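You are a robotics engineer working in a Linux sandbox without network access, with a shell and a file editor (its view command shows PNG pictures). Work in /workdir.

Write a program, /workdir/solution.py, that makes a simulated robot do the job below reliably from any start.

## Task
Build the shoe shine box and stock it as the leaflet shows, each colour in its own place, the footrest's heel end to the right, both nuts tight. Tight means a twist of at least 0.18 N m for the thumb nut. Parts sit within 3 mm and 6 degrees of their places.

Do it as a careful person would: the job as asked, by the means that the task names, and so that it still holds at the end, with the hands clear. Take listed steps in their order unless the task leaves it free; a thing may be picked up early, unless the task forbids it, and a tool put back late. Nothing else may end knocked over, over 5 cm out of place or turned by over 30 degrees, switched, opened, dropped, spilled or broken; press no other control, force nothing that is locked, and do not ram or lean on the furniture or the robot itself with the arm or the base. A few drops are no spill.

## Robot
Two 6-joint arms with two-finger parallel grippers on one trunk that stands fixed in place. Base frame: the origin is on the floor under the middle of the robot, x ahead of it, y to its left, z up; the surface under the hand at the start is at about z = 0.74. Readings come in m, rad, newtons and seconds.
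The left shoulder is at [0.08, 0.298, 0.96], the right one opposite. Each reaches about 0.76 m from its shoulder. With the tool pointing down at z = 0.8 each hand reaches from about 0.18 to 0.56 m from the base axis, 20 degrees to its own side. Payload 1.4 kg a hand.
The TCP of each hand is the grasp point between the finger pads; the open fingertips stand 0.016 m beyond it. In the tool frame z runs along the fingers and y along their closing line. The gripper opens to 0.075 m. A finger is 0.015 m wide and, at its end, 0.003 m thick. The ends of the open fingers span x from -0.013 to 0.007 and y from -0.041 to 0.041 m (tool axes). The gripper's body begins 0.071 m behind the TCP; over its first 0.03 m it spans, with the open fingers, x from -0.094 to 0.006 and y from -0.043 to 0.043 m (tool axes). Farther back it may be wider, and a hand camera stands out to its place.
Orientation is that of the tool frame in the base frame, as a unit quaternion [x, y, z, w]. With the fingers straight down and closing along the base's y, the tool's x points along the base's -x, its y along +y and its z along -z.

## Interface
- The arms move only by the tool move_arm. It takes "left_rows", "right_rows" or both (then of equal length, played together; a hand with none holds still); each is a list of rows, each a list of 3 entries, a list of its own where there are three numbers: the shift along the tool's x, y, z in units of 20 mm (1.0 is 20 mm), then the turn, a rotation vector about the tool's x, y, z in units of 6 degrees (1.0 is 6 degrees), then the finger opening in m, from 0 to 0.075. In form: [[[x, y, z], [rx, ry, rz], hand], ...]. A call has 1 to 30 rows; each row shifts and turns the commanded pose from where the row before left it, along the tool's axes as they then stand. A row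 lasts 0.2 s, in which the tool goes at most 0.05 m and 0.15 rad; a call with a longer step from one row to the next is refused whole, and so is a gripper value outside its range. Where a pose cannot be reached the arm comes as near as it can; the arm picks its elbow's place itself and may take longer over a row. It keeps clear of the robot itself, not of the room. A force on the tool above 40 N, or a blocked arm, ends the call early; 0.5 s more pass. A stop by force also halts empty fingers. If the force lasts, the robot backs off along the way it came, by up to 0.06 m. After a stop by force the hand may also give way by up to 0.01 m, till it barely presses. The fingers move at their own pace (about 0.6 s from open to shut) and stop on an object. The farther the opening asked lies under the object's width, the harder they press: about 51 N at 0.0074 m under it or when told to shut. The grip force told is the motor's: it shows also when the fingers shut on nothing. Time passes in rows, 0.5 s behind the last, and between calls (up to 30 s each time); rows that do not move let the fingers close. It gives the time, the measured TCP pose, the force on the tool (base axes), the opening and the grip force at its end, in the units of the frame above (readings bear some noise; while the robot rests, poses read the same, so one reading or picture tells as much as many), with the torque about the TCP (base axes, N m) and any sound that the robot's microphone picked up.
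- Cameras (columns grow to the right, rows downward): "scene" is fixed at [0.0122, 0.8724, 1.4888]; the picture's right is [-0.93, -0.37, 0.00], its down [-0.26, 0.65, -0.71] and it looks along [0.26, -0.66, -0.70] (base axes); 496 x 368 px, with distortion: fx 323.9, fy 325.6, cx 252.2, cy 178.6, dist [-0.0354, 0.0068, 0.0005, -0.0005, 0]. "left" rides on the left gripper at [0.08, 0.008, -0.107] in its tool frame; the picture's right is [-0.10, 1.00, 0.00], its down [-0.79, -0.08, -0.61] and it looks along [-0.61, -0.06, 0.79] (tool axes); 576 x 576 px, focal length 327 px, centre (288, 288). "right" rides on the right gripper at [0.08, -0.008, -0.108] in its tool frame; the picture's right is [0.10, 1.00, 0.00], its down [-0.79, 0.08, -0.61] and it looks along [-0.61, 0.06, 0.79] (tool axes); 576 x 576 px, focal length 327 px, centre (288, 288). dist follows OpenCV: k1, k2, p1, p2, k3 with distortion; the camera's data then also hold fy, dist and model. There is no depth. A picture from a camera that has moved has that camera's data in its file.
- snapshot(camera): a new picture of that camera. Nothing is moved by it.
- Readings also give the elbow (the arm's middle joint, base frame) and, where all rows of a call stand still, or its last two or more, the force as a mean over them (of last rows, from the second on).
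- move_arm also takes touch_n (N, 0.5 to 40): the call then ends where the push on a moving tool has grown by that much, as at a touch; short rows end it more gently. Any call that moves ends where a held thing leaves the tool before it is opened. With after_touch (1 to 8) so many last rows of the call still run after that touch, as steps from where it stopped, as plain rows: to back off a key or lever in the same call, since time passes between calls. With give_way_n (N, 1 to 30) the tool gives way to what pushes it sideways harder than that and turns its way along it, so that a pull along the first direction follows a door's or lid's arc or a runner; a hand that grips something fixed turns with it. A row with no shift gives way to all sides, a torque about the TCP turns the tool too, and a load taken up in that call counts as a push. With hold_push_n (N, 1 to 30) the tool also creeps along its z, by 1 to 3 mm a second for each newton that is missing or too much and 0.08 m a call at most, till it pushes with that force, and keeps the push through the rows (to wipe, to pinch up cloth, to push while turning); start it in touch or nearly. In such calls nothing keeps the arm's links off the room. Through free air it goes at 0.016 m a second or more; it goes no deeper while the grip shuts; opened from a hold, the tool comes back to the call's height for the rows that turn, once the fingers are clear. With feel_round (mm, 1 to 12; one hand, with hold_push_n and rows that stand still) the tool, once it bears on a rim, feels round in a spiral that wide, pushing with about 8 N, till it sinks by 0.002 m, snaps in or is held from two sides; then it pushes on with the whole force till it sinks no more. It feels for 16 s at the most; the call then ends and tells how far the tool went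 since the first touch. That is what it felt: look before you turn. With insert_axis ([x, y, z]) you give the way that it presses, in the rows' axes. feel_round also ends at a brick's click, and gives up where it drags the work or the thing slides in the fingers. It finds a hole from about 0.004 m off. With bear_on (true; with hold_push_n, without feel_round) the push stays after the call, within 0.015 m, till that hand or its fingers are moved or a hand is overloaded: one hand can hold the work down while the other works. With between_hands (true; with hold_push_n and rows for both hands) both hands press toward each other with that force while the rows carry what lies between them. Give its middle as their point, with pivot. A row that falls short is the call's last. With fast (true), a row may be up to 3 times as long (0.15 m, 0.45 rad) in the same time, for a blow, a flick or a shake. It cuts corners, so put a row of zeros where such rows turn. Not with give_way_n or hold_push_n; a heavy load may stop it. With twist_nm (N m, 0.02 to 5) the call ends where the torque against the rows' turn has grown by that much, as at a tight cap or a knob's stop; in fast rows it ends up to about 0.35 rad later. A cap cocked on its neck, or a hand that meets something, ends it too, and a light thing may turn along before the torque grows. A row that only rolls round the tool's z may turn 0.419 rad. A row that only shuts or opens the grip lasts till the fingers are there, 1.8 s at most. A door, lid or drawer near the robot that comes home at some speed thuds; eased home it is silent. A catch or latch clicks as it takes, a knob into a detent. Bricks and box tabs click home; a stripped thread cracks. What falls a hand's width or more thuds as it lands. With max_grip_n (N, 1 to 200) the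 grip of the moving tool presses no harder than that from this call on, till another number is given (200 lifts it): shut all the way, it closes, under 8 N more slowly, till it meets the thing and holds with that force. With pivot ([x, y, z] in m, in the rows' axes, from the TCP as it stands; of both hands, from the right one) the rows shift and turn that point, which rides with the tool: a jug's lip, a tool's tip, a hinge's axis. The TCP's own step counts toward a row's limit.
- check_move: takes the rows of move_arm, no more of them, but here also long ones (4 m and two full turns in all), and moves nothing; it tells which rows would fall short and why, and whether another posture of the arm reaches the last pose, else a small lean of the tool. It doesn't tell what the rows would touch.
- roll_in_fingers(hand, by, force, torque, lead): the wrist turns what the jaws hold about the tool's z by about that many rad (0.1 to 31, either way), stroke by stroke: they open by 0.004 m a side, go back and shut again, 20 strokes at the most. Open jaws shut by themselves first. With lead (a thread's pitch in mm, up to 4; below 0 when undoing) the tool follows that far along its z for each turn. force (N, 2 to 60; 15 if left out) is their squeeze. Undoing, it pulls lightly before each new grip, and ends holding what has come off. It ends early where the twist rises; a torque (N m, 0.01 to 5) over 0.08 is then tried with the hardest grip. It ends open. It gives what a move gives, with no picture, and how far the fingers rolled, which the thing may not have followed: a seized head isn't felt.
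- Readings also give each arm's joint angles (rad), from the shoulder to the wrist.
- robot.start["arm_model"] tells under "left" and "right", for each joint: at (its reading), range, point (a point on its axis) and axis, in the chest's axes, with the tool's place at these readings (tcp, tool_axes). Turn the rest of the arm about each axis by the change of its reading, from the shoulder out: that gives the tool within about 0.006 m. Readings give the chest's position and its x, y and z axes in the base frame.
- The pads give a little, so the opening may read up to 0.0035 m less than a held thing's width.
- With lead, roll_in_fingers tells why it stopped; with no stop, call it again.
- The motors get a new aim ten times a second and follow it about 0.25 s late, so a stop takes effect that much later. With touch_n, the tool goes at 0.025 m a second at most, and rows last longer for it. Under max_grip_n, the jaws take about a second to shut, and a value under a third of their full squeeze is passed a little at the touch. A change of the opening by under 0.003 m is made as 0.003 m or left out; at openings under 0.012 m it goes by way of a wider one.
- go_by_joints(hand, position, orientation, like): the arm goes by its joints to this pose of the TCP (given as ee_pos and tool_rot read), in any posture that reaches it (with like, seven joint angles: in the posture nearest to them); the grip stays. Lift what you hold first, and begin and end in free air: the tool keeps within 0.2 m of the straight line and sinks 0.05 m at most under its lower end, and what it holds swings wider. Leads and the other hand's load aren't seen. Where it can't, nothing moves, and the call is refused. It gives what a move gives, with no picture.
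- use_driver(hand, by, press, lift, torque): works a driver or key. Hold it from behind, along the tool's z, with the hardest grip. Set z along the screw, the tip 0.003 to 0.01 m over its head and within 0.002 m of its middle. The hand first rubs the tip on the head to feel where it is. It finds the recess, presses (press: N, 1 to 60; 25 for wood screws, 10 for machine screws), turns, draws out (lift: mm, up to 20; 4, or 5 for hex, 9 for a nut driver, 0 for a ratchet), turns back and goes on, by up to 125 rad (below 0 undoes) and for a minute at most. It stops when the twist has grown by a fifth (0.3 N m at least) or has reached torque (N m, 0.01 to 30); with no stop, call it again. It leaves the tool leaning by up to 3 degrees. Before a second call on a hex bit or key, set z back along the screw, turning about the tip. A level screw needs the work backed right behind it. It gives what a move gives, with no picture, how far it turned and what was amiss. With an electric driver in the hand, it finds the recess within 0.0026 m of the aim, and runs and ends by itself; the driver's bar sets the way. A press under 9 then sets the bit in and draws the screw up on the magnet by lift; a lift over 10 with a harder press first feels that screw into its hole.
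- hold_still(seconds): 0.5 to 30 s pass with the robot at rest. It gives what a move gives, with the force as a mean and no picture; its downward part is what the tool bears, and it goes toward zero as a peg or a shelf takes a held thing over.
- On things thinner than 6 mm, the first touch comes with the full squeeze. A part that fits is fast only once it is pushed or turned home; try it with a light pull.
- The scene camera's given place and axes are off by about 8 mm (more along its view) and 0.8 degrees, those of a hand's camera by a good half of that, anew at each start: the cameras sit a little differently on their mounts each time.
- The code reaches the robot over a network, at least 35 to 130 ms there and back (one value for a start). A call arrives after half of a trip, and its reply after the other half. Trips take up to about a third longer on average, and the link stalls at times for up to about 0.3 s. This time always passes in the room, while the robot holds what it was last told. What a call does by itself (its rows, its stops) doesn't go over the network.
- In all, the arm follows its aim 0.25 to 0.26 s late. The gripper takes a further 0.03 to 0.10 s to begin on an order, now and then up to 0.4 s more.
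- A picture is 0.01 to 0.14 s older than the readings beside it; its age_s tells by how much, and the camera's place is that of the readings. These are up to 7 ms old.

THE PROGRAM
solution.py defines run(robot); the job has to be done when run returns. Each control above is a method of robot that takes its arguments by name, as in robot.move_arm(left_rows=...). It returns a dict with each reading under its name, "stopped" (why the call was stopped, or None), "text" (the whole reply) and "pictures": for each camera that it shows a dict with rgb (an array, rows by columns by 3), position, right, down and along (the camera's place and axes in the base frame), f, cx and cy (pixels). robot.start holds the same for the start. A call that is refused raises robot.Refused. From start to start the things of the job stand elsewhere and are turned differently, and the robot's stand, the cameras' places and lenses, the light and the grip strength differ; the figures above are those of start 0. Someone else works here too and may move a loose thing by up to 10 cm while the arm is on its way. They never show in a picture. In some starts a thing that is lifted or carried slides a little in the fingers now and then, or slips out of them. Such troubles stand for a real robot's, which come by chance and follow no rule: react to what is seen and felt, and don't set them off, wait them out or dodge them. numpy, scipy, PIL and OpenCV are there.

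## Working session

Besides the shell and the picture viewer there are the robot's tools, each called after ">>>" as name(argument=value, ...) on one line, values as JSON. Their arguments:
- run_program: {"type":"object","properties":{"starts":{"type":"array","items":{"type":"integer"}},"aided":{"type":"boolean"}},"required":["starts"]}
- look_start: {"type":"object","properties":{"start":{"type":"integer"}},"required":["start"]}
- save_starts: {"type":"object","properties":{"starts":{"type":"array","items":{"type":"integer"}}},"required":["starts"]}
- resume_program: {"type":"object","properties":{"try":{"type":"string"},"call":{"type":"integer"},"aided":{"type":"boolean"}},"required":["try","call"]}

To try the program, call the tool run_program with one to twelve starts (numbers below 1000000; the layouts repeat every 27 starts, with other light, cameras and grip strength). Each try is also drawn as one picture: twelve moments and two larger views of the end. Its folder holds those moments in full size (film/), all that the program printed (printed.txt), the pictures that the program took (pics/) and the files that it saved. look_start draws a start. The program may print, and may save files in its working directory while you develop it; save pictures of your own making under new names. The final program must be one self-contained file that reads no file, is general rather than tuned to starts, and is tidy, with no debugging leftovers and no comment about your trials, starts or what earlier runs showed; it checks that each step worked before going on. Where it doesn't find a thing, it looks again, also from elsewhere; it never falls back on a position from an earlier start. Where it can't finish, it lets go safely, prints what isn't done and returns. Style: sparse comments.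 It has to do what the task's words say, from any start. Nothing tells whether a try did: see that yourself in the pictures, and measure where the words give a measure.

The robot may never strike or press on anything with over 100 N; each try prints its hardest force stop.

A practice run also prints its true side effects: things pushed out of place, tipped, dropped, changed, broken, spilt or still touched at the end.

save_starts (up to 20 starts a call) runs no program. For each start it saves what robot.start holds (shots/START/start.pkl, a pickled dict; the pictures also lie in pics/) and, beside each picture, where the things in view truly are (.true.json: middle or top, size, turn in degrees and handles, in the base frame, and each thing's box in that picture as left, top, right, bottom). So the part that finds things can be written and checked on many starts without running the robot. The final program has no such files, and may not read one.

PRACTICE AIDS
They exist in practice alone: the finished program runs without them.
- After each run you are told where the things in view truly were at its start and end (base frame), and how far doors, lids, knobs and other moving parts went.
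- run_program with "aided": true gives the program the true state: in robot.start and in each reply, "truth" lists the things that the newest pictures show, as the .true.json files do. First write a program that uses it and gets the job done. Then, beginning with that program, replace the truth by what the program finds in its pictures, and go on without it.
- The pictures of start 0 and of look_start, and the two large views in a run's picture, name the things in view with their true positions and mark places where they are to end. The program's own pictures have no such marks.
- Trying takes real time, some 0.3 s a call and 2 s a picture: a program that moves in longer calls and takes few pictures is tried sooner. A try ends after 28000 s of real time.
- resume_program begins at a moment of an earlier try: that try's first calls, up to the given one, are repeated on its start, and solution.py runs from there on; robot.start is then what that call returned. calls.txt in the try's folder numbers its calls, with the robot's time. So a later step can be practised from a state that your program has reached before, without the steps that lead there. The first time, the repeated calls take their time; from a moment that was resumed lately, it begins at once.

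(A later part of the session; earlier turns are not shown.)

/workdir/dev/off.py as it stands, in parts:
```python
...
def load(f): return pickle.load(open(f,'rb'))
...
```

```bash
cd /workdir/dev && ls && cat off.py c1.py e1.py; cat ../mont.py ../vw.py ../crop.py
```

```text
base0.py
boxfit.py
c1.py
c2.py
e1.py
fitlib.py
kin0.py
off.py
p1.py
p2.py
parts0.py
surv0.py
surv1.py
t0.py
t1.py
t2.py
t3.py
t4.py
import sys,pickle,glob,time,os
sys.path.insert(0,'/workdir')
for _f in sorted(glob.glob('/workdir/src/[a-y]_*.py')): exec(compile(open(_f).read(),_f,'exec'))
np.set_printoptions(precision=2,suppress=True,linewidth=200)
from mont import mont
def load(f): return pickle.load(open(f,'rb'))
def paint(view,bodies,scale=1,box=None,others=(),gamma=1):
    im=view.rgb[:,:,::-1]
    if gamma!=1: im=(255*(im/255.)**gamma).astype(np.uint8)
    im=cv2.resize(im,None,fx=scale,fy=scale,interpolation=cv2.INTER_CUBIC)
    for sh,T in bodies:
        o=Outline(view,sh,T,list(others)+[(s,P,.25*MM) for s,P in bodies if P is not T])
        if o.count:
            for p in o.uv: cv2.circle(im,tuple(((p+.5)*scale*16-8).astype(int).tolist()),8 if scale<2 else 12,(0,255,0),-1,cv2.LINE_AA,4)
    if box: x0,y0,x1,y1=box;im=im[::-1,::-1][int(y0*scale):int(y1*scale),int(x0*scale):int(x1*scale)][::-1,::-1]
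    return np.ascontiguousarray(im[::-1,::-1])
exec(open('/workdir/dev/off.py').read())
def rough_fingers(arm):
    s=Shape(None);g=arm.gap*500
    for k in(1,-1): s.solid([(x,k*(g+y),z) for x,y,z in((7,-1,17),(7,5,17),(-8,-1,17),(-8,5,17),(7,-1,-71),(7,25,-71),(-70,-1,-71),(-70,25,-71))])
    s.block(-94,6,-43,43,-101,-68);return s.done()
def calibrate(n,verbose=False):
    R=f'/workdir/runs/007_start{n}/';st=load(R+'start.pkl');arms={h:Linkage(h,st) for h in('left','right')}
    box=Thing('box',make_box());t=[t for t in st['truth'] if t['name']=='shine box'][0];box.local=flat(*t['centre'][:2],TABLE,t['yaw']*DEG)
    B=Belief(list(arms.values()),[box]);B.reset(box.span,np.diag([.002,.002,0,0,0,.01])**2)
    for rep in range(2):
      for h,a in arms.items():
        res=[]
        for i in range(28):
            if not os.path.exists(R+f'cal_{h}{i}.pkl'): continue
            d=load(R+f'cal_{h}{i}.pkl');q0=d['q0'];k=a.side;a.q=np.array([-k*q0[0],q0[1],q0[2]-np.pi/2,q0[3],k*(q0[4]-np.pi/2),-k*q0[5]]);a.read(d)
            a.q=a.sharpened(a.q,a.mount[:3,3],d['pictures'][h]['position'],.4);B.shake(a);v=View(a,d['pictures'][h])
            t0=time.time();A,S=B.relative(v,box);oth=[(rough_fingers(a),a.pose,-2*MM)];m=Match([v],box.shape,box.pose,S,lambda v:oth)
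            if verbose and rep==0: print(h,i,f'q {m.quality:.2f} n {m.count:.0f} s {m.surprise:.1f} t {time.time()-t0:.2f}',m.nudge*1e3)
            if m.quality>.5 and m.count>60: B.absorb(A,m);res.append(np.r_[m.nudge*1e3,m.surprise,m.quality])
        if rep: print(n,h,len(res),np.sqrt((np.array(res)**2).mean(0)));print(a.errors.reshape(6,6)[[0,2,3,4,5]]*1e3)
      if rep==0:
        for a in arms.values(): B.widen(a.span,np.diag(a.SPREAD*.05)**2)
    return arms,box,B
if __name__=='__main__':
    calibrate(7,True)
import pickle
np.set_printoptions(precision=1,suppress=True,linewidth=200)
def down(x,y,z,yaw=0,pitch=0,roll=0): return frame((x,y,z),turn(EZ*yaw*DEG)@turn(-EY*pitch*DEG)@turn(EX*roll*DEG)@DOWN)
class A:
    def __init__(s,robot,h):
        s.r=robot;s.h=h;s.s=1 if h=='left' else -1;s.F=frame((.06,.3*s.s,.96));s.last=robot.start;s.c=s.q();s.gap=.075
    def q(s):
        a=np.array(s.last[s.h+'_joint angles'])[[0,1,3,4,5,6]];k=s.s
        return np.array([-k*a[0],a[1],a[2]-np.pi/2,a[3],k*(a[4]-np.pi/2),-k*a[5]])
    def ik(s,T):
        q,room=solve_chain(inv(s.F)@T);assert room>0,(q,room);return q
    def joints(s,T):
        s.last=s.r.go_by_joints(hand=s.h,position=[float(x) for x in T[:3,3]],orientation=[float(x) for x in Rotation.from_matrix(T[:3,:3]).as_quat()]);s.c=s.ik(T)
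    def play(s,qs,**k):
        T=chain(np.array([s.c]+list(qs)))[0];rows=[]
        for a,b in zip(T[:-1],T[1:]):
            D=inv(a)@b;rows.append([(D[:3,3]/.02).tolist(),(turn_of(D[:3,:3])/6/DEG).tolist(),s.gap])
        for i in range(0,len(rows),30): s.last=s.r.move_arm(**{s.h+'_rows':rows[i:i+30]},**k)
        s.c=np.array(qs[-1])
    def path(s,q,step=.06):
        n=int(np.abs(q-s.c).max()/step)+1;return list(s.c+np.outer(np.arange(1,n+1)/n,q-s.c))
    def go(s,T): q=s.ik(T);s.play(s.path(q,.05)+[q])
def run(robot):
    L,R=A(robot,'left'),A(robot,'right');log=[]
    def snap(a,name):
        d=dict(robot.hold_still(seconds=.5));d['pictures']=robot.snapshot(camera=a.h)['pictures'];d['hand']=a.h;pickle.dump(d,open(name+'.pkl','wb'))
    for a in(L,R): a.joints(down(.27,.3*a.s,1.0));print(a.last['clock'],(a.q()-a.c)*1e3)
    for a in(L,R):
        for i,g in enumerate((.075,.06,.045,.03,.015,0,.075)):
            a.gap=g;a.play([a.c]);snap(a,f'own_{a.h}{i}')
    i=0
    for TR,TLs in((down(.36,-.10,1.0,70,35),[down(.40,.13,.97,y) for y in(-130,-90,-45,0,45,80)]),(down(.39,-.10,.96,80,70),[down(.41,.13,.95,y) for y in(80,45,0,-45,-90,-130)])):
        R.go(TR)
        for TL in TLs:
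            L.go(TL);snap(R,f'oth{i}');i+=1
    R.go(down(.27,-.3,1.0));L.go(down(.3,.3,1.0))
    rng=np.random.default_rng(0);d0=np.array([5,13,10,7,7,7])*1e-3
    for n in range(12):
        for a in(L,R):
            while 1:
                T=down(rng.uniform(.25,.55),a.s*rng.uniform(.12,.45),rng.uniform(.92,.98),rng.uniform(-90,90)-20*a.s,rng.uniform(0,25),rng.uniform(-10,10))
                q,room=solve_chain(inv(a.F)@T)
                if room>.1: break
            if n%3==0: q0=a.q();a.joints(T);log.append((a.h,'gj',q0,a.c.copy(),a.q()))
            else: q0=a.q();a.play(a.path(q,.05)+[q]);log.append((a.h,'go',q0,a.c.copy(),a.q()))
            q0=a.q();a.last=robot.hold_still(seconds=1);log.append((a.h,'still',q0,a.c.copy(),a.q()))
            for sg in(1,-1):
                q0=a.q();qq=q+sg*.03*rng.choice([-1,1],6)*(1 if sg==1 else 0);a.play([(qq+a.c)/2,qq,qq]);log.append((a.h,'step',q0,a.c.copy(),a.q()))
            for rep in(1,2):
                q0=a.q();a.play([q+d0*k for k in(2.2,-1.9,1.65,-1.45,1.3,-1.15,1,-.85,.7) for _ in range(rep)]+[q]);log.append((a.h,f'dith{rep}',q0,a.c.copy(),a.q()))
    pickle.dump(log,open('log.pkl','wb'))
    R.go(down(.27,-.3,1.0));L.joints(down(.33,.05,.9));L.gap=0;L.play([L.c]);L.go(down(.33,.05,.79))
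    def st(t): print(t,L.last['stopped'],np.array(L.last['left_ee_pos'])*1e3,L.last['left_force'],(L.q()-L.c)*1e3,L.last['clock'])
    st('above');qs=[L.ik(down(.33,.05,z)) for z in np.arange(.785,.70,-.005)];L.play(qs,touch_n=3);st('touch');print(L.last['text'][:300])
    L.c=L.q();L.play([L.c]);st('rest')
    for k in range(4):
        T=L.F@chain(L.c)[0];L.play([L.ik(shifted(T,EZ*.008))]*2);st('up')
    L.joints(down(.33,.05,.9));L.go(down(.33,.05,.79))
    for z in np.arange(.78,.715,-.01): L.go(down(.33,.05,z));st(f'press {z:.3f}')
    L.go(down(.33,.05,.9));st('free')
import sys, cv2, numpy as np
def mont(files, out, cols=3, scale=1.0):
    ims=[cv2.imread(f) if isinstance(f,str) else f for f in files]
    ims=[cv2.resize(i,None,fx=scale,fy=scale,interpolation=cv2.INTER_CUBIC if scale>1 else cv2.INTER_AREA) for i in ims]
    h=max(i.shape[0] for i in ims); w=max(i.shape[1] for i in ims)
    rows=(len(ims)+cols-1)//cols
    M=np.zeros((rows*h,cols*w,3),np.uint8)
    for k,i in enumerate(ims):
        M[(k//cols)*h:(k//cols)*h+i.shape[0],(k%cols)*w:(k%cols)*w+i.shape[1]]=i
    cv2.imwrite(out,M)
if __name__=='__main__':
    mont(sys.argv[4:],sys.argv[1],int(sys.argv[2]),float(sys.argv[3]))
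import sys,pickle,cv2,numpy as np
from mont import mont
def img(f,rows=400,flip=True):
    d=pickle.load(open(f,'rb'));p=list(d['pictures'].values())[0]
    i=np.ascontiguousarray(p['rgb'][:rows,:,::-1])
    if flip: i=np.ascontiguousarray(i[::-1,::-1])
    cv2.putText(i,f.split('/')[-1][:-4],(250,20),0,.6,(0,255,255),1)
    return i
if __name__=='__main__':
    mont([img(f) for f in sys.argv[4:]],sys.argv[1],int(sys.argv[2]),float(sys.argv[3]))
import sys,cv2,numpy as np
from vw import img
from mont import mont
# crop.py out cols scale file:x0,y0,x1,y1 ... (flipped coordinates)
ims=[]
for a in sys.argv[4:]:
    f,b=a.split(':');x0,y0,x1,y1=map(int,b.split(','));ims.append(img(f)[y0:y1,x0:x1])
mont(ims,sys.argv[1],int(sys.argv[2]),float(sys.argv[3]))
```

```bash
cd /workdir && cat solution.py; ls runs runs/007_start7 shots/0; cat shots/0/pics/000_scene.true.json | head -c 3000
```

```text
import math

import cv2
import numpy as np
from scipy.spatial import ConvexHull
from scipy.spatial.transform import Rotation

cv2.setNumThreads(1)

MM = 0.001
DEG = math.pi / 180
EX, EY, EZ = np.eye(3)


# ---------------------------------------------------------------- frames

def unit(v):
    v = np.asarray(v, float)
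    return v / np.maximum(np.linalg.norm(v, axis=-1, keepdims=True), 1e-12)


def cross(a, b):
    a, b = np.asarray(a), np.asarray(b)
    return a[..., [1, 2, 0]] * b[..., [2, 0, 1]] - a[..., [2, 0, 1]] * b[..., [1, 2, 0]]


def turn(w):
    return cv2.Rodrigues(np.asarray(w, float))[0]


def turn_of(R):
    w = np.array([R[2, 1] - R[1, 2], R[0, 2] - R[2, 0], R[1, 0] - R[0, 1]]) / 2
    s, c = math.sqrt(w @ w), (R[0, 0] + R[1, 1] + R[2, 2] - 1) / 2
    if c < -0.9:
        return Rotation.from_matrix(R).as_rotvec()
    return w * (math.atan2(s, c) / s if s > 1e-9 else 1.0)


def frame(p=(0, 0, 0), R=None):
    T = np.eye(4)
    T[:3, 3] = p
    if R is not None:
        T[:3, :3] = R
    return T


def flat(x, y, z, yaw=0.0):
    return frame((x, y, z), turn(EZ * yaw))


def inv(T):
    R = T[:3, :3].T
    return frame(-R @ T[:3, 3], R)


def apply(T, p):
    return np.asarray(p) @ T[:3, :3].T + T[:3, 3]


def shifted(T, d):
    return frame(T[:3, 3] + d, T[:3, :3])


def nudged(T, d):
    """T shifted by d[:3] and turned about its own origin by d[3:], in the parent's axes."""
    return frame(T[:3, 3] + d[:3], turn(d[3:]) @ T[:3, :3])


def offset(A, B):
    """The nudge that takes B to A."""
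    return np.concatenate([A[:3, 3] - B[:3, 3], turn_of(A[:3, :3] @ B[:3, :3].T)])


def yaw_of(T):
    return math.atan2(T[1, 0], T[0, 0])


def wrap(a, period=2 * math.pi):
    return (a + period / 2) % period - period / 2


def norm(v):
    return float(np.linalg.norm(v))


def skew(v):
    return np.array([[0, -v[2], v[1]], [v[2], 0, -v[0]], [-v[1], v[0], 0.0]])


# ---------------------------------------------------------------- shapes

class Shape:
    """Edge samples for tracking and convex solids for occlusion and clearance; built in mm."""

    def __init__(self, step=3.0):
        self.step = step
        self.rows, self.hulls = [], []

    def _add(self, p, t, n1=EZ, n2=EZ, radius=0.0, weight=1.0):
        row = np.empty((len(p), 14))
        row[:, :3], row[:, 3:6], row[:, 6:9], row[:, 9:12] = p * MM, t, n1, n2
        row[:, 12], row[:, 13] = radius * MM, weight
        self.rows.append(row)

    def line(self, a, b, n1=EZ, n2=EZ, radius=0.0, weight=1.0):
        a, b = np.array(a, float), np.array(b, float)
        n = max(1, int(round(norm(b - a) / self.step - 0.2)))
        self._add(a + np.outer((np.arange(n) + 0.5) / n, b - a), unit(b - a), n1, n2, radius, weight)

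    def path(self, xy, z, weight=1.0):
        for a, b in zip(xy[:-1], xy[1:]):
            self.line((*a, z), (*b, z), weight=weight)

    def rectangle(self, x0, x1, y0, y1, z, weight=1.0):
        self.path([(x0, y0), (x1, y0), (x1, y1), (x0, y1), (x0, y0)], z, weight)

    def ring(self, x, y, z, r, face=1, radius=0.0, weight=1.0):
        n = max(12, 4 * int(round(1.57 * r / self.step)))
        a = (np.arange(n) + 0.5) * 2 * math.pi / n
        out = np.c_[np.cos(a), np.sin(a), 0 * a]
        self._add(out * (r - radius) + (x, y, z - face * radius), cross(EZ, out), out, EZ * face, radius, weight)

    def solid(self, corners):
        self.hulls.append(np.array(corners, float) * MM)

    def block(self, x0, x1, y0, y1, z0, z1, radius=0.0, edges=True, weight=1.0):
        span = np.array([sorted((x0, x1)), sorted((y0, y1)), (z0, z1)], float)
        core = span + np.array([0.3, -0.3]) * radius
        self.solid([(x, y, z) for x in core[0] for y in core[1] for z in core[2]])
        span += np.array([1, -1]) * radius
        for k in range(3 if edges else 0):
            i, j = (k + 1) % 3, (k + 2) % 3
            for si in (0, 1):
                for sj in (0, 1):
                    a = np.zeros(3)
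                    a[i], a[j], a[k] = span[i, si], span[j, sj], span[k, 0]
                    b = a.copy()
                    b[k] = span[k, 1]
                    self.line(a, b, np.eye(3)[i] * (2 * si - 1), np.eye(3)[j] * (2 * sj - 1), radius, weight)

    def rod(self, x, y, z0, z1, r, radius=0.0, ends=(1.0, 1.0), weight=1.0):
        a = np.arange(12) * math.pi / 6
        core = r - 0.3 * radius
        self.solid([(x + core * math.cos(b), y + core * math.sin(b), z) for b in a
                    for z in (z0 + 0.3 * radius, z1 - 0.3 * radius)])
        for side in (1, -1) if weight else ():
            self.line((x, y, z0 + radius), (x, y, z1 - radius), np.zeros(3), EZ * side, r, weight)
        for z, face, w in ((z0, -1, ends[0]), (z1, 1, ends[1])):
            if w:
                self.ring(x, y, z, r, face, radius, w)

    def done(self):
        self.edges = np.vstack(self.rows) if self.rows else np.zeros((0, 14))
        faces = []
        for h in self.hulls:
            eq = ConvexHull(h).equations
            faces.append(eq[np.sort(np.unique(eq.round(6) + 0.0, axis=0, return_index=True)[1])])
        self.planes = np.vstack(faces)
        self.starts = np.cumsum([0] + [len(f) for f in faces[:-1]])
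        corners = np.vstack(self.hulls)
        self.lo, self.hi = corners.min(0), corners.max(0)
        self.middle, self.reach = (self.lo + self.hi) / 2, norm(self.hi - self.lo) / 2
        return self

    def outline(self, eye):
        """Edge points, tangents, weights and their indices as seen from eye (the shape's own frame)."""
        e = self.edges
        p, t, n1, n2, r, w = e[:, :3], e[:, 3:6], e[:, 6:9], e[:, 9:12], e[:, 12], e[:, 13].copy()
        if not r.any():
            return p, t, w
        v = eye - p
        v = v - t * (v * t).sum(1)[:, None]
        d = np.maximum(np.linalg.norm(v, axis=1), 1e-6)
        v = v / d[:, None]
        side, mean = cross(t, v), n1 + n2
        is_rod = ~n1.any(1)
        sign = np.where(is_rod, n2[:, 2], np.sign((side * mean).sum(1)))
        s = np.minimum(r / d, 1.0)[:, None]
        out = side * sign[:, None] * np.sqrt(1 - s * s) + v * s
        f1, f2 = (n1 * v).sum(1) > s[:, 0], (n2 * v).sum(1) > s[:, 0]
        crease = f1 & f2 & ~is_rod & (r > 0)
        out[crease] = unit(mean[crease])
        w[crease] *= np.clip(0.7 * MM / r[crease], 0, 1)
        w[~f1 & ~f2 & ~is_rod & (r > 0)] = 0
        return p + out * r[:, None], t, w

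    def hides(self, eye, points, shrink=0.25 * MM):
        """Which of the points lie behind this shape, all in its own frame."""
        ray = points - eye
        to = self.middle - eye
        k = np.clip(ray @ to / (ray * ray).sum(1), 0, 1)
        near = np.linalg.norm(ray * k[:, None] - to, axis=1) < self.reach
        hidden = np.zeros(len(points), bool)
        if near.any():
            gap = (self.planes[:, :3] @ eye + self.planes[:, 3] + shrink).astype(np.float32)[:, None]
            rate = (self.planes[:, :3] @ ray[near].T).astype(np.float32)
            rate[np.abs(rate) < 1e-9] = 1e-9
            at = -gap / rate
            enter = np.maximum.reduceat(np.where(rate < 0, at, 0), self.starts)
            leave = np.minimum.reduceat(np.where(rate > 0, at, 1), self.starts)
            hidden[near] = (np.maximum(enter, 0) < np.minimum(leave, 1)).any(0)
        return hidden

    def distance(self, points):
        """A lower bound of each point's distance from the shape; below zero inside."""
        d = self.planes[:, :3] @ points.T + self.planes[:, 3:]
        return np.maximum.reduceat(d, self.starts).min(0)


# ---------------------------------------------------------------- arm geometry

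UPPER, FORE, WRIST, NOSE, CRANK = 0.264, (0.245, 0.06), 0.074, 0.1663, 0.044
LIMIT = np.array([[-1.7, -1.536, -1.536, -1.536, -1.536, -2.059], [1.7, 2.059, 1.483, 1.536, 1.536, 2.059]])
FLANGE = np.array([[0, 0, 1], [0, 1, 0], [-1, 0, 0.0]])
DOWN = np.diag([-1.0, 1.0, -1.0])


def about(axis, angles):
    i, j = (axis + 1) % 3, (axis + 2) % 3
    R = np.zeros(np.shape(angles) + (3, 3))
    R[..., axis, axis] = 1
    R[..., i, i] = R[..., j, j] = np.cos(angles)
    R[..., j, i] = np.sin(angles)
    R[..., i, j] = -R[..., j, i]
    return R


def chain(q):
    """Tool poses, joint points and joint axes for joint angles (..., 6), from the foot of the arm."""
    R1 = about(2, q[..., 0])
    R2, R3, R4 = (R1 @ about(1, q[..., 1:k].sum(-1)) for k in (2, 3, 4))
    R5 = R4 @ about(2, q[..., 4])
    R6 = R5 @ about(0, q[..., 5])
    shoulder = 0.02 * R1[..., 0]
    elbow = shoulder + UPPER * R2[..., 2]
    wrist = elbow + FORE[0] * R3[..., 0] + FORE[1] * R3[..., 2]
    knuckle = wrist + WRIST * R4[..., 0]
    T = np.zeros(q.shape[:-1] + (4, 4))
    T[..., :3, :3], T[..., :3, 3], T[..., 3, 3] = R6 @ FLANGE, knuckle + NOSE * R6[..., 0] - CRANK * R6[..., 2], 1
    points = np.stack([0 * shoulder, shoulder, elbow, wrist, knuckle, knuckle], -2)
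    axes = np.stack([R1[..., 2], R1[..., 1], R1[..., 1], R1[..., 1], R4[..., 2], R5[..., 0]], -2)
    return T, points, axes


def solve_chain(T):
    """Joint angles for tool poses (..., 4, 4), and the room left to the nearest limit (below zero: none)."""
    R, a = T[..., :3, :3], T[..., :3, 2]
    k = T[..., :3, 3] - NOSE * a - CRANK * R[..., 0]
    q1 = np.arctan2(k[..., 1], k[..., 0])
    c, s = np.cos(q1), np.sin(q1)
    q5 = np.arcsin(np.clip(c * a[..., 1] - s * a[..., 0], -1, 1))
    dip = wrap(np.arctan2(-a[..., 2], c * a[..., 0] + s * a[..., 1]) - 1) + 1
    x, z = np.hypot(k[..., 0], k[..., 1]) - 0.02 - WRIST * np.cos(dip), k[..., 2] + WRIST * np.sin(dip)
    fore = math.hypot(*FORE)
    bend = (x * x + z * z - UPPER ** 2 - fore ** 2) / (2 * UPPER * fore)
    angle = np.arccos(np.clip(bend, -1, 1))
    q2 = np.arctan2(x, z) - np.arctan2(fore * np.sin(angle), UPPER + fore * np.cos(angle))
    q3 = angle - math.atan2(*FORE)
    rest = np.swapaxes(about(2, q1) @ about(1, dip) @ about(2, q5), -1, -2) @ R
    q = np.stack([q1, q2, q3, dip - q2 - q3, q5, np.arctan2(rest[..., 2, 1], rest[..., 1, 1])], -1)
    room = np.minimum(q - LIMIT[0], LIMIT[1] - q).min(-1)
    return q, np.minimum(room, np.where(bend < 1, angle - 0.3, 0.7 - bend))


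def gravity(T, points, axes):
    """Rough torques that the arm's own weight puts on its joints."""
    hand = T[..., :3, 3] - 0.1 * T[..., :3, 2] - CRANK * T[..., :3, 0]
    mid = (points[..., 1:3, :] + points[..., 2:4, :]) / 2
    torque = np.zeros(points.shape[:-1])
    for at, mass, last in ((mid[..., 0, :], 1.3, 2), (mid[..., 1, :], 1.0, 3), (points[..., 4, :], 0.7, 4), (hand, 0.8, 6)):
        lever = at[..., None, :] - points[..., :last, :]
        torque[..., :last] += 9.81 * mass * cross(axes[..., :last, :], lever)[..., 2] * -1
    return torque
import pickle
np.set_printoptions(precision=1,suppress=True,linewidth=200)
def down(x,y,z,yaw=0,pitch=0,roll=0): return frame((x,y,z),turn(EZ*yaw*DEG)@turn(-EY*pitch*DEG)@turn(EX*roll*DEG)@DOWN)
class A:
    def __init__(s,robot,h):
        s.r=robot;s.h=h;s.s=1 if h=='left' else -1;s.F=frame((.06,.3*s.s,.96));s.last=robot.start;s.c=s.q();s.gap=.075
    def q(s):
        a=np.array(s.last[s.h+'_joint angles'])[[0,1,3,4,5,6]];k=s.s
        return np.array([-k*a[0],a[1],a[2]-np.pi/2,a[3],k*(a[4]-np.pi/2),-k*a[5]])
    def ik(s,T):
        q,room=solve_chain(inv(s.F)@T);assert room>0,(q,room);return q
    def joints(s,T):
        s.last=s.r.go_by_joints(hand=s.h,position=[float(x) for x in T[:3,3]],orientation=[float(x) for x in Rotation.from_matrix(T[:3,:3]).as_quat()]);s.c=s.ik(T)
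    def play(s,qs,**k):
        T=chain(np.array([s.c]+list(qs)))[0];rows=[]
        for a,b in zip(T[:-1],T[1:]):
            D=inv(a)@b;rows.append([(D[:3,3]/.02).tolist(),(turn_of(D[:3,:3])/6/DEG).tolist(),s.gap])
        for i in range(0,len(rows),30): s.last=s.r.move_arm(**{s.h+'_rows':rows[i:i+30]},**k)
        s.c=np.array(qs[-1])
    def path(s,q,step=.06):
        n=int(np.abs(q-s.c).max()/step)+1;return list(s.c+np.outer(np.arange(1,n+1)/n,q-s.c))
    def go(s,T): q=s.ik(T);s.play(s.path(q,.05)+[q])
def run(robot):
    L,R=A(robot,'left'),A(robot,'right');log=[]
    def snap(a,name):
        d=dict(robot.hold_still(seconds=.5));d['pictures']=robot.snapshot(camera=a.h)['pictures'];d['hand']=a.h;pickle.dump(d,open(name+'.pkl','wb'))
    for a in(L,R): a.joints(down(.27,.3*a.s,1.0));print(a.last['clock'],(a.q()-a.c)*1e3)
    for a in(L,R):
        for i,g in enumerate((.075,.06,.045,.03,.015,0,.075)):
            a.gap=g;a.play([a.c]);snap(a,f'own_{a.h}{i}')
    i=0
    for TR,TLs in((down(.36,-.10,1.0,70,35),[down(.40,.13,.97,y) for y in(-130,-90,-45,0,45,80)]),(down(.39,-.10,.96,80,70),[down(.41,.13,.95,y) for y in(80,45,0,-45,-90,-130)])):
        R.go(TR)
        for TL in TLs:
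            L.go(TL);snap(R,f'oth{i}');i+=1
    R.go(down(.27,-.3,1.0));L.go(down(.3,.3,1.0))
    rng=np.random.default_rng(0);d0=np.array([5,13,10,7,7,7])*1e-3
    for n in range(12):
        for a in(L,R):
            while 1:
                T=down(rng.uniform(.25,.55),a.s*rng.uniform(.12,.45),rng.uniform(.92,.98),rng.uniform(-90,90)-20*a.s,rng.uniform(0,25),rng.uniform(-10,10))
                q,room=solve_chain(inv(a.F)@T)
                if room>.1: break
            if n%3==0: q0=a.q();a.joints(T);log.append((a.h,'gj',q0,a.c.copy(),a.q()))
            else: q0=a.q();a.play(a.path(q,.05)+[q]);log.append((a.h,'go',q0,a.c.copy(),a.q()))
            q0=a.q();a.last=robot.hold_still(seconds=1);log.append((a.h,'still',q0,a.c.copy(),a.q()))
            for sg in(1,-1):
                q0=a.q();qq=q+sg*.03*rng.choice([-1,1],6)*(1 if sg==1 else 0);a.play([(qq+a.c)/2,qq,qq]);log.append((a.h,'step',q0,a.c.copy(),a.q()))
            for rep in(1,2):
                q0=a.q();a.play([q+d0*k for k in(2.2,-1.9,1.65,-1.45,1.3,-1.15,1,-.85,.7) for _ in range(rep)]+[q]);log.append((a.h,f'dith{rep}',q0,a.c.copy(),a.q()))
    pickle.dump(log,open('log.pkl','wb'))
    R.go(down(.27,-.3,1.0));L.joints(down(.33,.05,.9));L.gap=0;L.play([L.c]);L.go(down(.33,.05,.79))
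    def st(t): print(t,L.last['stopped'],np.array(L.last['left_ee_pos'])*1e3,L.last['left_force'],(L.q()-L.c)*1e3,L.last['clock'])
    st('above');qs=[L.ik(down(.33,.05,z)) for z in np.arange(.785,.70,-.005)];L.play(qs,touch_n=3);st('touch');print(L.last['text'][:300])
    L.c=L.q();L.play([L.c]);st('rest')
    for k in range(4):
        T=L.F@chain(L.c)[0];L.play([L.ik(shifted(T,EZ*.008))]*2);st('up')
    L.joints(down(.33,.05,.9));L.go(down(.33,.05,.79))
    for z in np.arange(.78,.715,-.01): L.go(down(.33,.05,z));st(f'press {z:.3f}')
    L.go(down(.33,.05,.9));st('free')
runs:
003_start6
004_start0
005_start0
006_start0
007_start12
007_start7
007_start9
008_start7
009_start7

runs/007_start7:
cal_left0.pkl
cal_left1.pkl
cal_left10.pkl
cal_left11.pkl
cal_left12.pkl
cal_left13.pkl
cal_left14.pkl
cal_left15.pkl
cal_left16.pkl
cal_left17.pkl
cal_left18.pkl
cal_left19.pkl
cal_left2.pkl
cal_left20.pkl
cal_left21.pkl
cal_left22.pkl
cal_left23.pkl
cal_left24.pkl
cal_left25.pkl
cal_left26.pkl
cal_left27.pkl
cal_left3.pkl
cal_left4.pkl
cal_left5.pkl
cal_left6.pkl
cal_left7.pkl
cal_left8.pkl
cal_left9.pkl
cal_right0.pkl
cal_right1.pkl
cal_right10.pkl
cal_right11.pkl
cal_right12.pkl
cal_right13.pkl
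cal_right14.pkl
cal_right15.pkl
cal_right16.pkl
cal_right17.pkl
cal_right18.pkl
cal_right19.pkl
cal_right2.pkl
cal_right20.pkl
cal_right21.pkl
cal_right22.pkl
cal_right23.pkl
cal_right24.pkl
cal_right25.pkl
cal_right26.pkl
cal_right27.pkl
cal_right3.pkl
cal_right4.pkl
cal_right5.pkl
cal_right6.pkl
cal_right7.pkl
cal_right8.pkl
cal_right9.pkl
calls.txt
film
film.png
ov_left0.pkl
ov_left1.pkl
ov_left2.pkl
ov_left3.pkl
ov_left4.pkl
ov_right0.pkl
ov_right1.pkl
ov_right2.pkl
ov_right3.pkl
ov_right4.pkl
pics
printed.txt
scene.pkl
solution.py
start.pkl

shots/0:
pics
start.pkl
{"time_s": 0.0, "things": [{"name": "shine box", "centre": [0.364, 0.207, 0.76], "size": [0.332, 0.194, 0.04], "yaw": -73.0, "tilt": 0, "foot_top_z": [0.74, 0.78], "box": [183, 143, 256, 225]}, {"name": "long divider", "centre": [0.256, 0.623, 0.761], "size": [0.269, 0.005, 0.031], "yaw": -164.0, "tilt": 0, "foot_top_z": [0.746, 0.777], "box": [132, 302, 250, 320]}, {"name": "short divider", "centre": [0.196, 0.559, 0.761], "size": [0.005, 0.123, 0.031], "yaw": -74.0, "tilt": 0, "foot_top_z": [0.746, 0.777], "box": [200, 289, 252, 301]}, {"name": "upright", "centre": [0.311, 0.54, 0.814], "size": [0.016, 0.05, 0.137], "yaw": -74.0, "tilt": 0, "foot_top_z": [0.746, 0.883], "box": [170, 244, 197, 276]}, {"name": "short divider", "centre": [0.34, 0.6, 0.761], "size": [0.005, 0.123, 0.031], "yaw": -74.0, "tilt": 0, "foot_top_z": [0.746, 0.777], "box": [138, 283, 191, 295]}, {"name": "upright", "centre": [0.392, 0.563, 0.814], "size": [0.016, 0.05, 0.137], "yaw": -74.0, "tilt": 0, "foot_top_z": [0.746, 0.883], "box": [134, 240, 164, 272]}, {"name": "footrest", "centre": [0.303, 0.454, 0.767], "size": [0.336, 0.05, 0.026], "yaw": 16.0, "tilt": 0, "foot_top_z": [0.754, 0.78], "box": [144, 233, 269, 261]}, {"name":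 "cream jar", "centre": [0.354, -0.172, 0.767], "size": [0.04, 0.04, 0.046], "yaw": -118.0, "tilt": 0, "foot_top_z": [0.744, 0.79], "box": [261, 109, 271, 124]}, {"name": "cream jar", "centre": [0.296, -0.029, 0.767], "size": [0.04, 0.04, 0.046], "yaw": 8.0, "tilt": 0, "foot_top_z": [0.744, 0.79], "box": [262, 133, 273, 148]}, {"name": "cream jar", "centre": [0.368, -0.241, 0.767], "size": [0.04, 0.04, 0.046], "yaw": -68.0, "tilt": 0, "foot_top_z": [0.744, 0.79], "box": [263, 100, 273, 109]}, {"name": "cream jar", "centre": [0.316, -0.082, 0.767], "size": [0.04, 0.04, 0.046], "yaw": -162.0, "tilt": 0, "foot_top_z": [0.744, 0.79], "box": [261, 123, 272, 137]}, {"name": "dauber", "centre": [0.291, -0.201, 0.785], "size": [0.024, 0.024, 0.078], "yaw": 102.0, "tilt": 0, "foot_top_z": [0.746, 0.824], "box": [280, 102, 287, 117]}, {"name": "dauber", "centre": [0.271, -0.103, 0.785], "size": [0.024, 0.024, 0.078], "yaw": 102.0, "tilt": 0, "foot_top_z": [0.746, 0.824], "box": [277, 117, 285, 132]}, {"name": "shine brush", "centre": [0.473, -0.117, 0.768], "size": [0.078, 0.048, 0.048], "yaw": 40.0, "tilt": 0, "foot_top_z": [0.744, 0.792]}, {"name": "shine brush", "centre": [0.452, -0.206, 0.768], "size": [0.078, 0.048, 0.048], "yaw": 12.0, "tilt": 0, "foot_top_z": [0.744, 0.792], "box": [236, 99, 256, 116]}, {"name": "shine brush", "centre": [0.4, -0.023, 0.768], "size": [0.078, 0.048, 0.048], "yaw": 2.0, "tilt": 0, "foot_top_z": [0.744, 0.792], "box": [233, 128, 252, 145]}]}
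```

```bash
cd /workdir && python3 vw.py tmp/ov7.png 3 0.8 runs/007_start7/ov_left{0,1,2,3,4}.pkl runs/007_start7/ov_right{0,1,2,3}.pkl && ls start0/pics && python3 - <<'E'
import json,glob
for n in range(27):
    t=json.load(open(f'/workdir/shots/{n}/pics/000_scene.true.json'))['things']
    b=[x for x in t if x['name']=='shine box']
    print(n,[(b[0]['centre'][:2],b[0]['yaw'])] if b else None,[(x['name'][:4],x['centre'][:2],x['yaw']) for x in t if x['name'] in('footrest','long divider','upright')])
E
```

```text
000_left.json
000_left.png
000_right.json
000_right.png
000_scene.json
000_scene.png
0 [([0.364, 0.207], -73.0)] [('long', [0.256, 0.623], -164.0), ('upri', [0.311, 0.54], -74.0), ('upri', [0.392, 0.563], -74.0), ('foot', [0.303, 0.454], 16.0)]
1 [([0.479, 0.06], -105.0)] [('long', [0.484, 0.488], 176.0), ('upri', [0.507, 0.391], -94.0), ('upri', [0.575, 0.41], -94.0), ('foot', [0.472, 0.314], -4.0)]
2 [([0.516, 0.12], 170.0)] [('long', [0.537, 0.518], -177.0), ('upri', [0.572, 0.425], -87.0), ('upri', [0.657, 0.43], -87.0), ('foot', [0.547, 0.343], 3.0)]
3 [([0.508, -0.094], -95.0)] [('long', [0.517, 0.359], 178.0), ('upri', [0.555, 0.285], 97.0), ('upri', [0.628, 0.259], -92.0), ('foot', [0.51, 0.184], -2.0)]
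4 [([0.567, 0.048], -86.0)] [('long', [0.512, 0.472], 179.0), ('upri', [0.54, 0.377], -91.0), ('upri', [0.625, 0.375], -91.0), ('foot', [0.509, 0.297], -1.0)]
5 [([0.482, -0.023], -81.0)] [('long', [0.379, 0.417], -169.0), ('upri', [0.426, 0.329], -79.0), ('upri', [0.51, 0.345], -79.0), ('foot', [0.412, 0.245], 11.0)]
6 [([0.465, -0.005], -78.0)] [('long', [0.334, 0.414], -167.0), ('upri', [0.385, 0.329], -77.0), ('upri', [0.467, 0.348], -77.0), ('foot', [0.374, 0.244], 13.0)]
7 [([0.506, -0.013], -90.0)] [('long', [0.517, 0.439], 176.0), ('upri', [0.54, 0.343], -94.0), ('upri', [0.625, 0.337], -94.0), ('foot', [0.486, 0.251], 0.0)]
8 [([0.481, 0.002], -8.0)] [('long', [0.584, 0.408], 172.0), ('upri', [0.601, 0.31], -98.0), ('upri', [0.685, 0.298], -98.0), ('foot', [0.56, 0.235], -8.0)]
9 [([0.469, 0.035], -168.0)] [('long', [0.377, 0.453], -163.0), ('upri', [0.433, 0.371], -73.0), ('upri', [0.514, 0.395], -73.0), ('foot', [0.427, 0.285], 17.0)]
10 [([0.419, 0.004], -3.0)] [('long', [0.506, 0.442], 170.0), ('upri', [0.52, 0.343], -100.0), ('upri', [0.604, 0.329], -100.0), ('foot', [0.477, 0.269], -10.0)]
11 [([0.465, 0.189], -78.0)] [('long', [0.326, 0.599], -163.0), ('upri', [0.383, 0.517], -73.0), ('upri', [0.464, 0.542], -73.0), ('foot', [0.378, 0.432], 17.0)]
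12 [([0.445, -0.11], -100.0)] [('long', [0.518, 0.308], 165.0), ('upri', [0.523, 0.208], -105.0), ('upri', [0.605, 0.186], -105.0), ('foot', [0.474, 0.138], -15.0)]
13 [([0.464, -0.005], -91.0)] [('long', [0.334, 0.413], -171.0), ('upri', [0.378, 0.324], -81.0), ('upri', [0.462, 0.336], -81.0), ('foot', [0.36, 0.24], 9.0)]
14 [([0.595, -0.071], -96.0)] [('long', [0.55, 0.397], -176.0), ('upri', [0.586, 0.304], -86.0), ('upri', [0.671, 0.31], -86.0), ('foot', [0.547, 0.21], 2.0)]
15 [([0.481, -0.014], 166.0)] [('long', [0.524, 0.428], 178.0), ('upri', [0.55, 0.332], -92.0), ('upri', [0.635, 0.329], -92.0), ('foot', [0.518, 0.253], -2.0)]
16 [([0.504, 0.017], -94.0)] [('long', [0.476, 0.451], -180.0), ('upri', [0.507, 0.356], -90.0), ('upri', [0.592, 0.357], -90.0), ('foot', [0.477, 0.276], 0.0)]
17 [([0.474, 0.046], -84.0)] [('long', [0.371, 0.489], -169.0), ('upri', [0.419, 0.402], -79.0), ('upri', [0.502, 0.419], -79.0), ('foot', [0.405, 0.318], 11.0)]
18 [([0.42, 0.033], -175.0)] [('long', [0.437, 0.406], 175.0), ('upri', [0.458, 0.309], -95.0), ('upri', [0.593, 0.379], 177.0), ('foot', [0.421, 0.232], -5.0)]
19 [([0.419, -0.089], 24.0)] [('long', [0.465, 0.359], 173.0), ('upri', [0.446, 0.263], -22.0), ('upri', [0.568, 0.251], -97.0), ('foot', [0.444, 0.185], -7.0)]
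20 [([0.563, 0.105], -72.0)] [('long', [0.44, 0.529], -169.0), ('upri', [0.488, 0.441], -79.0), ('upri', [0.571, 0.458], -79.0), ('foot', [0.474, 0.357], 11.0)]
21 [([0.47, -0.027], 1.0)] [('long', [0.546, 0.398], 165.0), ('upri', [0.55, 0.298], -105.0), ('upri', [0.632, 0.276], -105.0), ('foot', [0.5, 0.229], -15.0)]
22 [([0.398, 0.024], 25.0)] [('long', [0.325, 0.429], -171.0), ('upri', [0.343, 0.355], 112.0), ('upri', [0.454, 0.353], -81.0), ('foot', [0.353, 0.256], 9.0)]
23 [([0.508, -0.136], -105.0)] [('long', [0.541, 0.3], 169.0), ('upri', [0.553, 0.201], -101.0), ('upri', [0.636, 0.185], -101.0), ('foot', [0.508, 0.128], -11.0)]
24 [([0.502, 0.121], -85.0)] [('long', [0.363, 0.545], -167.0), ('upri', [0.413, 0.459], -77.0), ('upri', [0.496, 0.478], -77.0), ('foot', [0.462, 0.402], 14.0)]
25 [([0.48, -0.15], 20.0)] [('long', [0.592, 0.269], 162.0), ('upri', [0.592, 0.169], -108.0), ('upri', [0.673, 0.144], -108.0), ('foot', [0.556, 0.129], -17.0)]
26 [([0.47, -0.138], 80.0)] [('long', [0.536, 0.306], 175.0), ('upri', [0.559, 0.209], -95.0), ('upri', [0.643, 0.202], -95.0), ('foot', [0.523, 0.132], -5.0)]
```

View /workdir/tmp/ov7.png

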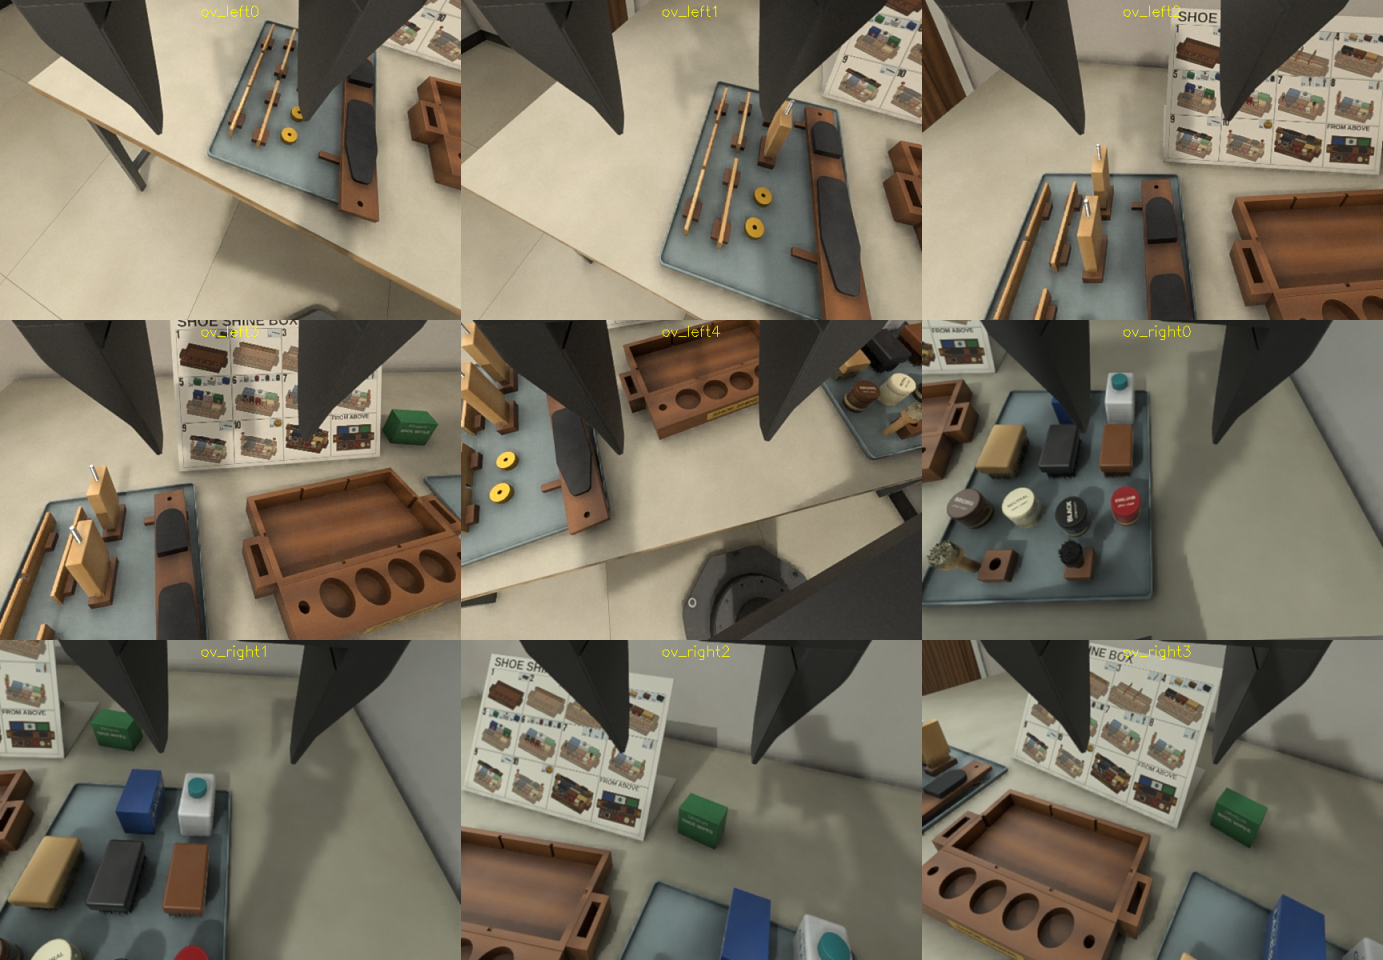

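View /workdir/start0/pics/000_scene.png

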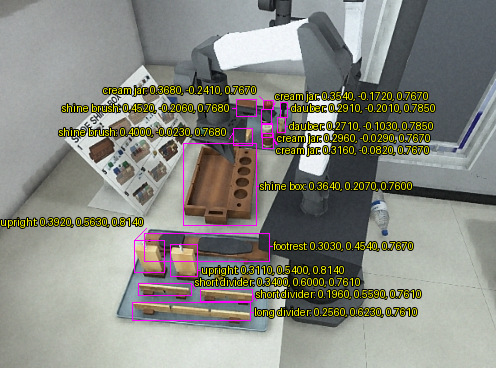

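```bash
cd /workdir && python3 vw.py tmp/oth.png 3 0.9 runs/009_start7/oth{1,2,4,7,8,10}.pkl; python3 - <<'E'
import pickle
d=pickle.load(open('/workdir/runs/009_start7/oth1.pkl','rb'));print(d['text'][:1500]);print(d.keys())
E
head -c 1500 runs/009_start7/calls.txt; cat runs/009_start7/printed.txt | head -40
```

```text
clock: 49.1
left_ee_pos: [0.3994, 0.1294, 0.9722]
left_tool_rot: [0.708, 0.706, -0.001, 0.004]
left_force: [-2.9, 1.4, -1.4]
left_mean force: [-2.45, 1.48, -1.05]
left_torque: [0.0, 0.02, -0.01]
left_finger_gap: 0.0748
left_finger_force: 0.0
left_joint angles: [0.564, 0.506, 0.0, 1.218, 1.408, 1.569, -1.011]
left_elbow: [0.185, 0.2211, 1.1911]
right_ee_pos: [0.3582, -0.1029, 0.9976]
right_tool_rot: [-0.543, 0.786, 0.169, 0.242]
right_force: [0.4, 0.7, 0.1]
right_mean force: [-0.52, -0.93, -0.28]
right_torque: [-0.02, 0.02, -0.03]
right_finger_gap: 0.0751
right_finger_force: 0.0
right_joint angles: [0.476, 0.028, 0.0, 1.775, 0.871, 1.183, -0.639]
right_elbow: [0.084, -0.2871, 1.224]
chest position: [-0.0001, 0.0002, 0.96]
chest axes: [[1.0, 0.0, 0.0], [0.0, 1.0, 0.0], [0.0, 0.0, 1.0]]
dict_keys(['stopped', 'text', 'clock', 'left_ee_pos', 'left_tool_rot', 'left_force', 'left_mean force', 'left_torque', 'left_finger_gap', 'left_finger_force', 'left_joint angles', 'left_elbow', 'right_ee_pos', 'right_tool_rot', 'right_force', 'right_mean force', 'right_torque', 'right_finger_gap', 'right_finger_force', 'right_joint angles', 'right_elbow', 'chest position', 'chest axes', 'truth', 'pictures', 'hand'])
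1 1.1 s go_by_joints
2 2.2 s go_by_joints
3 3.0 s move_arm
4 4.0 s hold_still
5 4.1 s snapshot
6 5.1 s move_arm
7 6.1 s hold_still
8 6.2 s snapshot
9 7.2 s move_arm
10 8.2 s hold_still
11 8.4 s snapshot
12 9.4 s move_arm
13 10.4 s hold_still
14 10.5 s snapshot
15 11.5 s move_arm
16 12.5 s hold_still
17 12.6 s snapshot
18 13.6 s move_arm
19 14.6 s hold_still
20 14.7 s snapshot
21 15.9 s move_arm
22 16.9 s hold_still
23 17.0 s snapshot
24 17.8 s move_arm
25 18.8 s hold_still
26 18.9 s snapshot
27 19.9 s move_arm
28 20.9 s hold_still
29 21.0 s snapshot
30 22.0 s move_arm
31 23.0 s hold_still
32 23.1 s snapshot
33 24.1 s move_arm
34 25.1 s hold_still
35 25.2 s snapshot
36 26.2 s move_arm
37 27.2 s hold_still
38 27.3 s snapshot
39 28.3 s move_arm
40 29.3 s hold_still
41 29.4 s snapshot
42 30.8 s move_arm
43 31.8 s hold_still
44 31.9 s snapshot
45 35.2 s move_arm
46 41.8 s move_arm
47 43.4 s move_arm
48 44.4 s hold_still
49 44.5 s snapshot
50 48.1 s move_arm
51 49.1 s hold_still
52 49.2 s snapshot
53 53.0 s move_arm
54 54.0 s hold_still
55 54.1 s snapshot
56 57.9 s move_arm
57 58.9 s hold_still
58 59.0 s snapshot
59 62.8 s move_arm
60 63.8 s hold_still
61 63.9 s snapshot
62 67.3 s move_arm
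63 68.3 s hold_still
64 68.4 s snapshot
65 72.3 s move_arm
66 73.5 s move_arm
67 74.6 s hold_still
68 74.6 s snapshot
69 78.0 s move_arm
70 79.1 s hold_still
71 79.1 s snapshot
72 82.9 s move_arm
73 84.0 s hold_still
74 84.0 s snapshot
75 87.8 s move_arm
76 88.9 s hold_still
77 88.9 s snapshot
781.1 [ -3.   11.  -11.9   3.4   2.2  -3. ]
2.2 [ 7.   9.  -9.9 -9.6 -5.2  9. ]
above None [331.3  47.3 795.3] [-0.4, 0.0, 0.7] [ -2.6 -12.4  -5.5   3.3  -1.8   4.4] 477.6
touch stopped in row 10 (left hand): the force on the tool changed by as much as was asked; the commanded pose now lies on the row's line, as far along as the tool got [331.6  45.8 756.4] [-0.2, -0.2, 2.3] [  -4.6 -141.8  -11.9  140.1   -3.8    4.4] 480.2
clock: 480.2
left_ee_pos: [0.3316, 0.0458, 0.7564]
left_tool_rot: [0.004, 1.0, -0.005, 0.004]
left_force: [-0.2, -0.2, 2.3]
left_torque: [0.02, 0.03, 0.02]
left_finger_gap: 0.0
left_finger_force: 40.6
left_joint angles: [0.677, 0.763, 0.0, 1.705, 0.66, 1.567, 0.668]
left_elbow: [0.2181, 0.1731, 1.15
rest None [331.7  45.7 756.3] [-0.1, 0.1, 2.5] [0. 0. 0. 0. 0. 0.] 481.0
up None [329.7  46.9 757.2] [0.4, -0.6, -1.2] [ -2.   16.3   4.9 -13.3  -0.    0. ] 481.9
up None [328.2  48.7 764.2] [-0.8, -0.4, -1.2] [ -0.   17.1  10.8 -10.9  -0.   -0. ] 482.9
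up None [327.5  48.7 772.4] [-2.2, 0.0, -0.3] [-0.  18.3  7.7 -5.  -0.  -0. ] 483.9
up None [328.   49.5 780.2] [-0.4, -0.5, -2.0] [ 2.  16.9  9.5 -6.4 -0.  -0. ] 484.9
press 0.780 None [331.3  46.7 785.5] [1.0, -0.3, 0.4] [ -2.6 -12.1  -8.4   7.9  -1.8  -1.6] 489.1
press 0.770 None [331.1  47.1 775.5] [-0.2, -0.8, 1.6] [ -2.6 -12.8  -5.7   5.9  -1.8  -1.6] 490.1
press 0.760 None [331.4  46.9 765.9] [-0.3, -1.5, 0.1] [ -2.6 -12.3  -7.6   9.3  -1.8  -1.6] 491.0
press 0.750 None [331.5  46.9 756.1] [1.3, -0.8, 1.7] [ -2.6 -14.8  -3.9   7.1  -1.8  -1.6] 492.0
press 0.740 None [331.4  46.8 755.3] [-1.5, 1.5, 5.3] [ -4.6 -37.1  -7.7  31.2  -1.8  -1.6] 493.0
press 0.730 None [331.4  46.6 754.5] [-2.0, 1.7, 11.1] [ -2.6 -59.1 -10.   58.6  -4.8  -1.6] 493.9
press 0.720 None [331.6  46.5 753.8] [-2.1, 1.1, 13.7] [ -1.6 -80.  -17.8  90.2  -8.8  -1.6] 494.9
free None [327.7  50.7 891.7] [0.0, 0.2, -1.9] [ 0.4 17.3 10.7 -8.6 -8.8  4.4] 498.1
```

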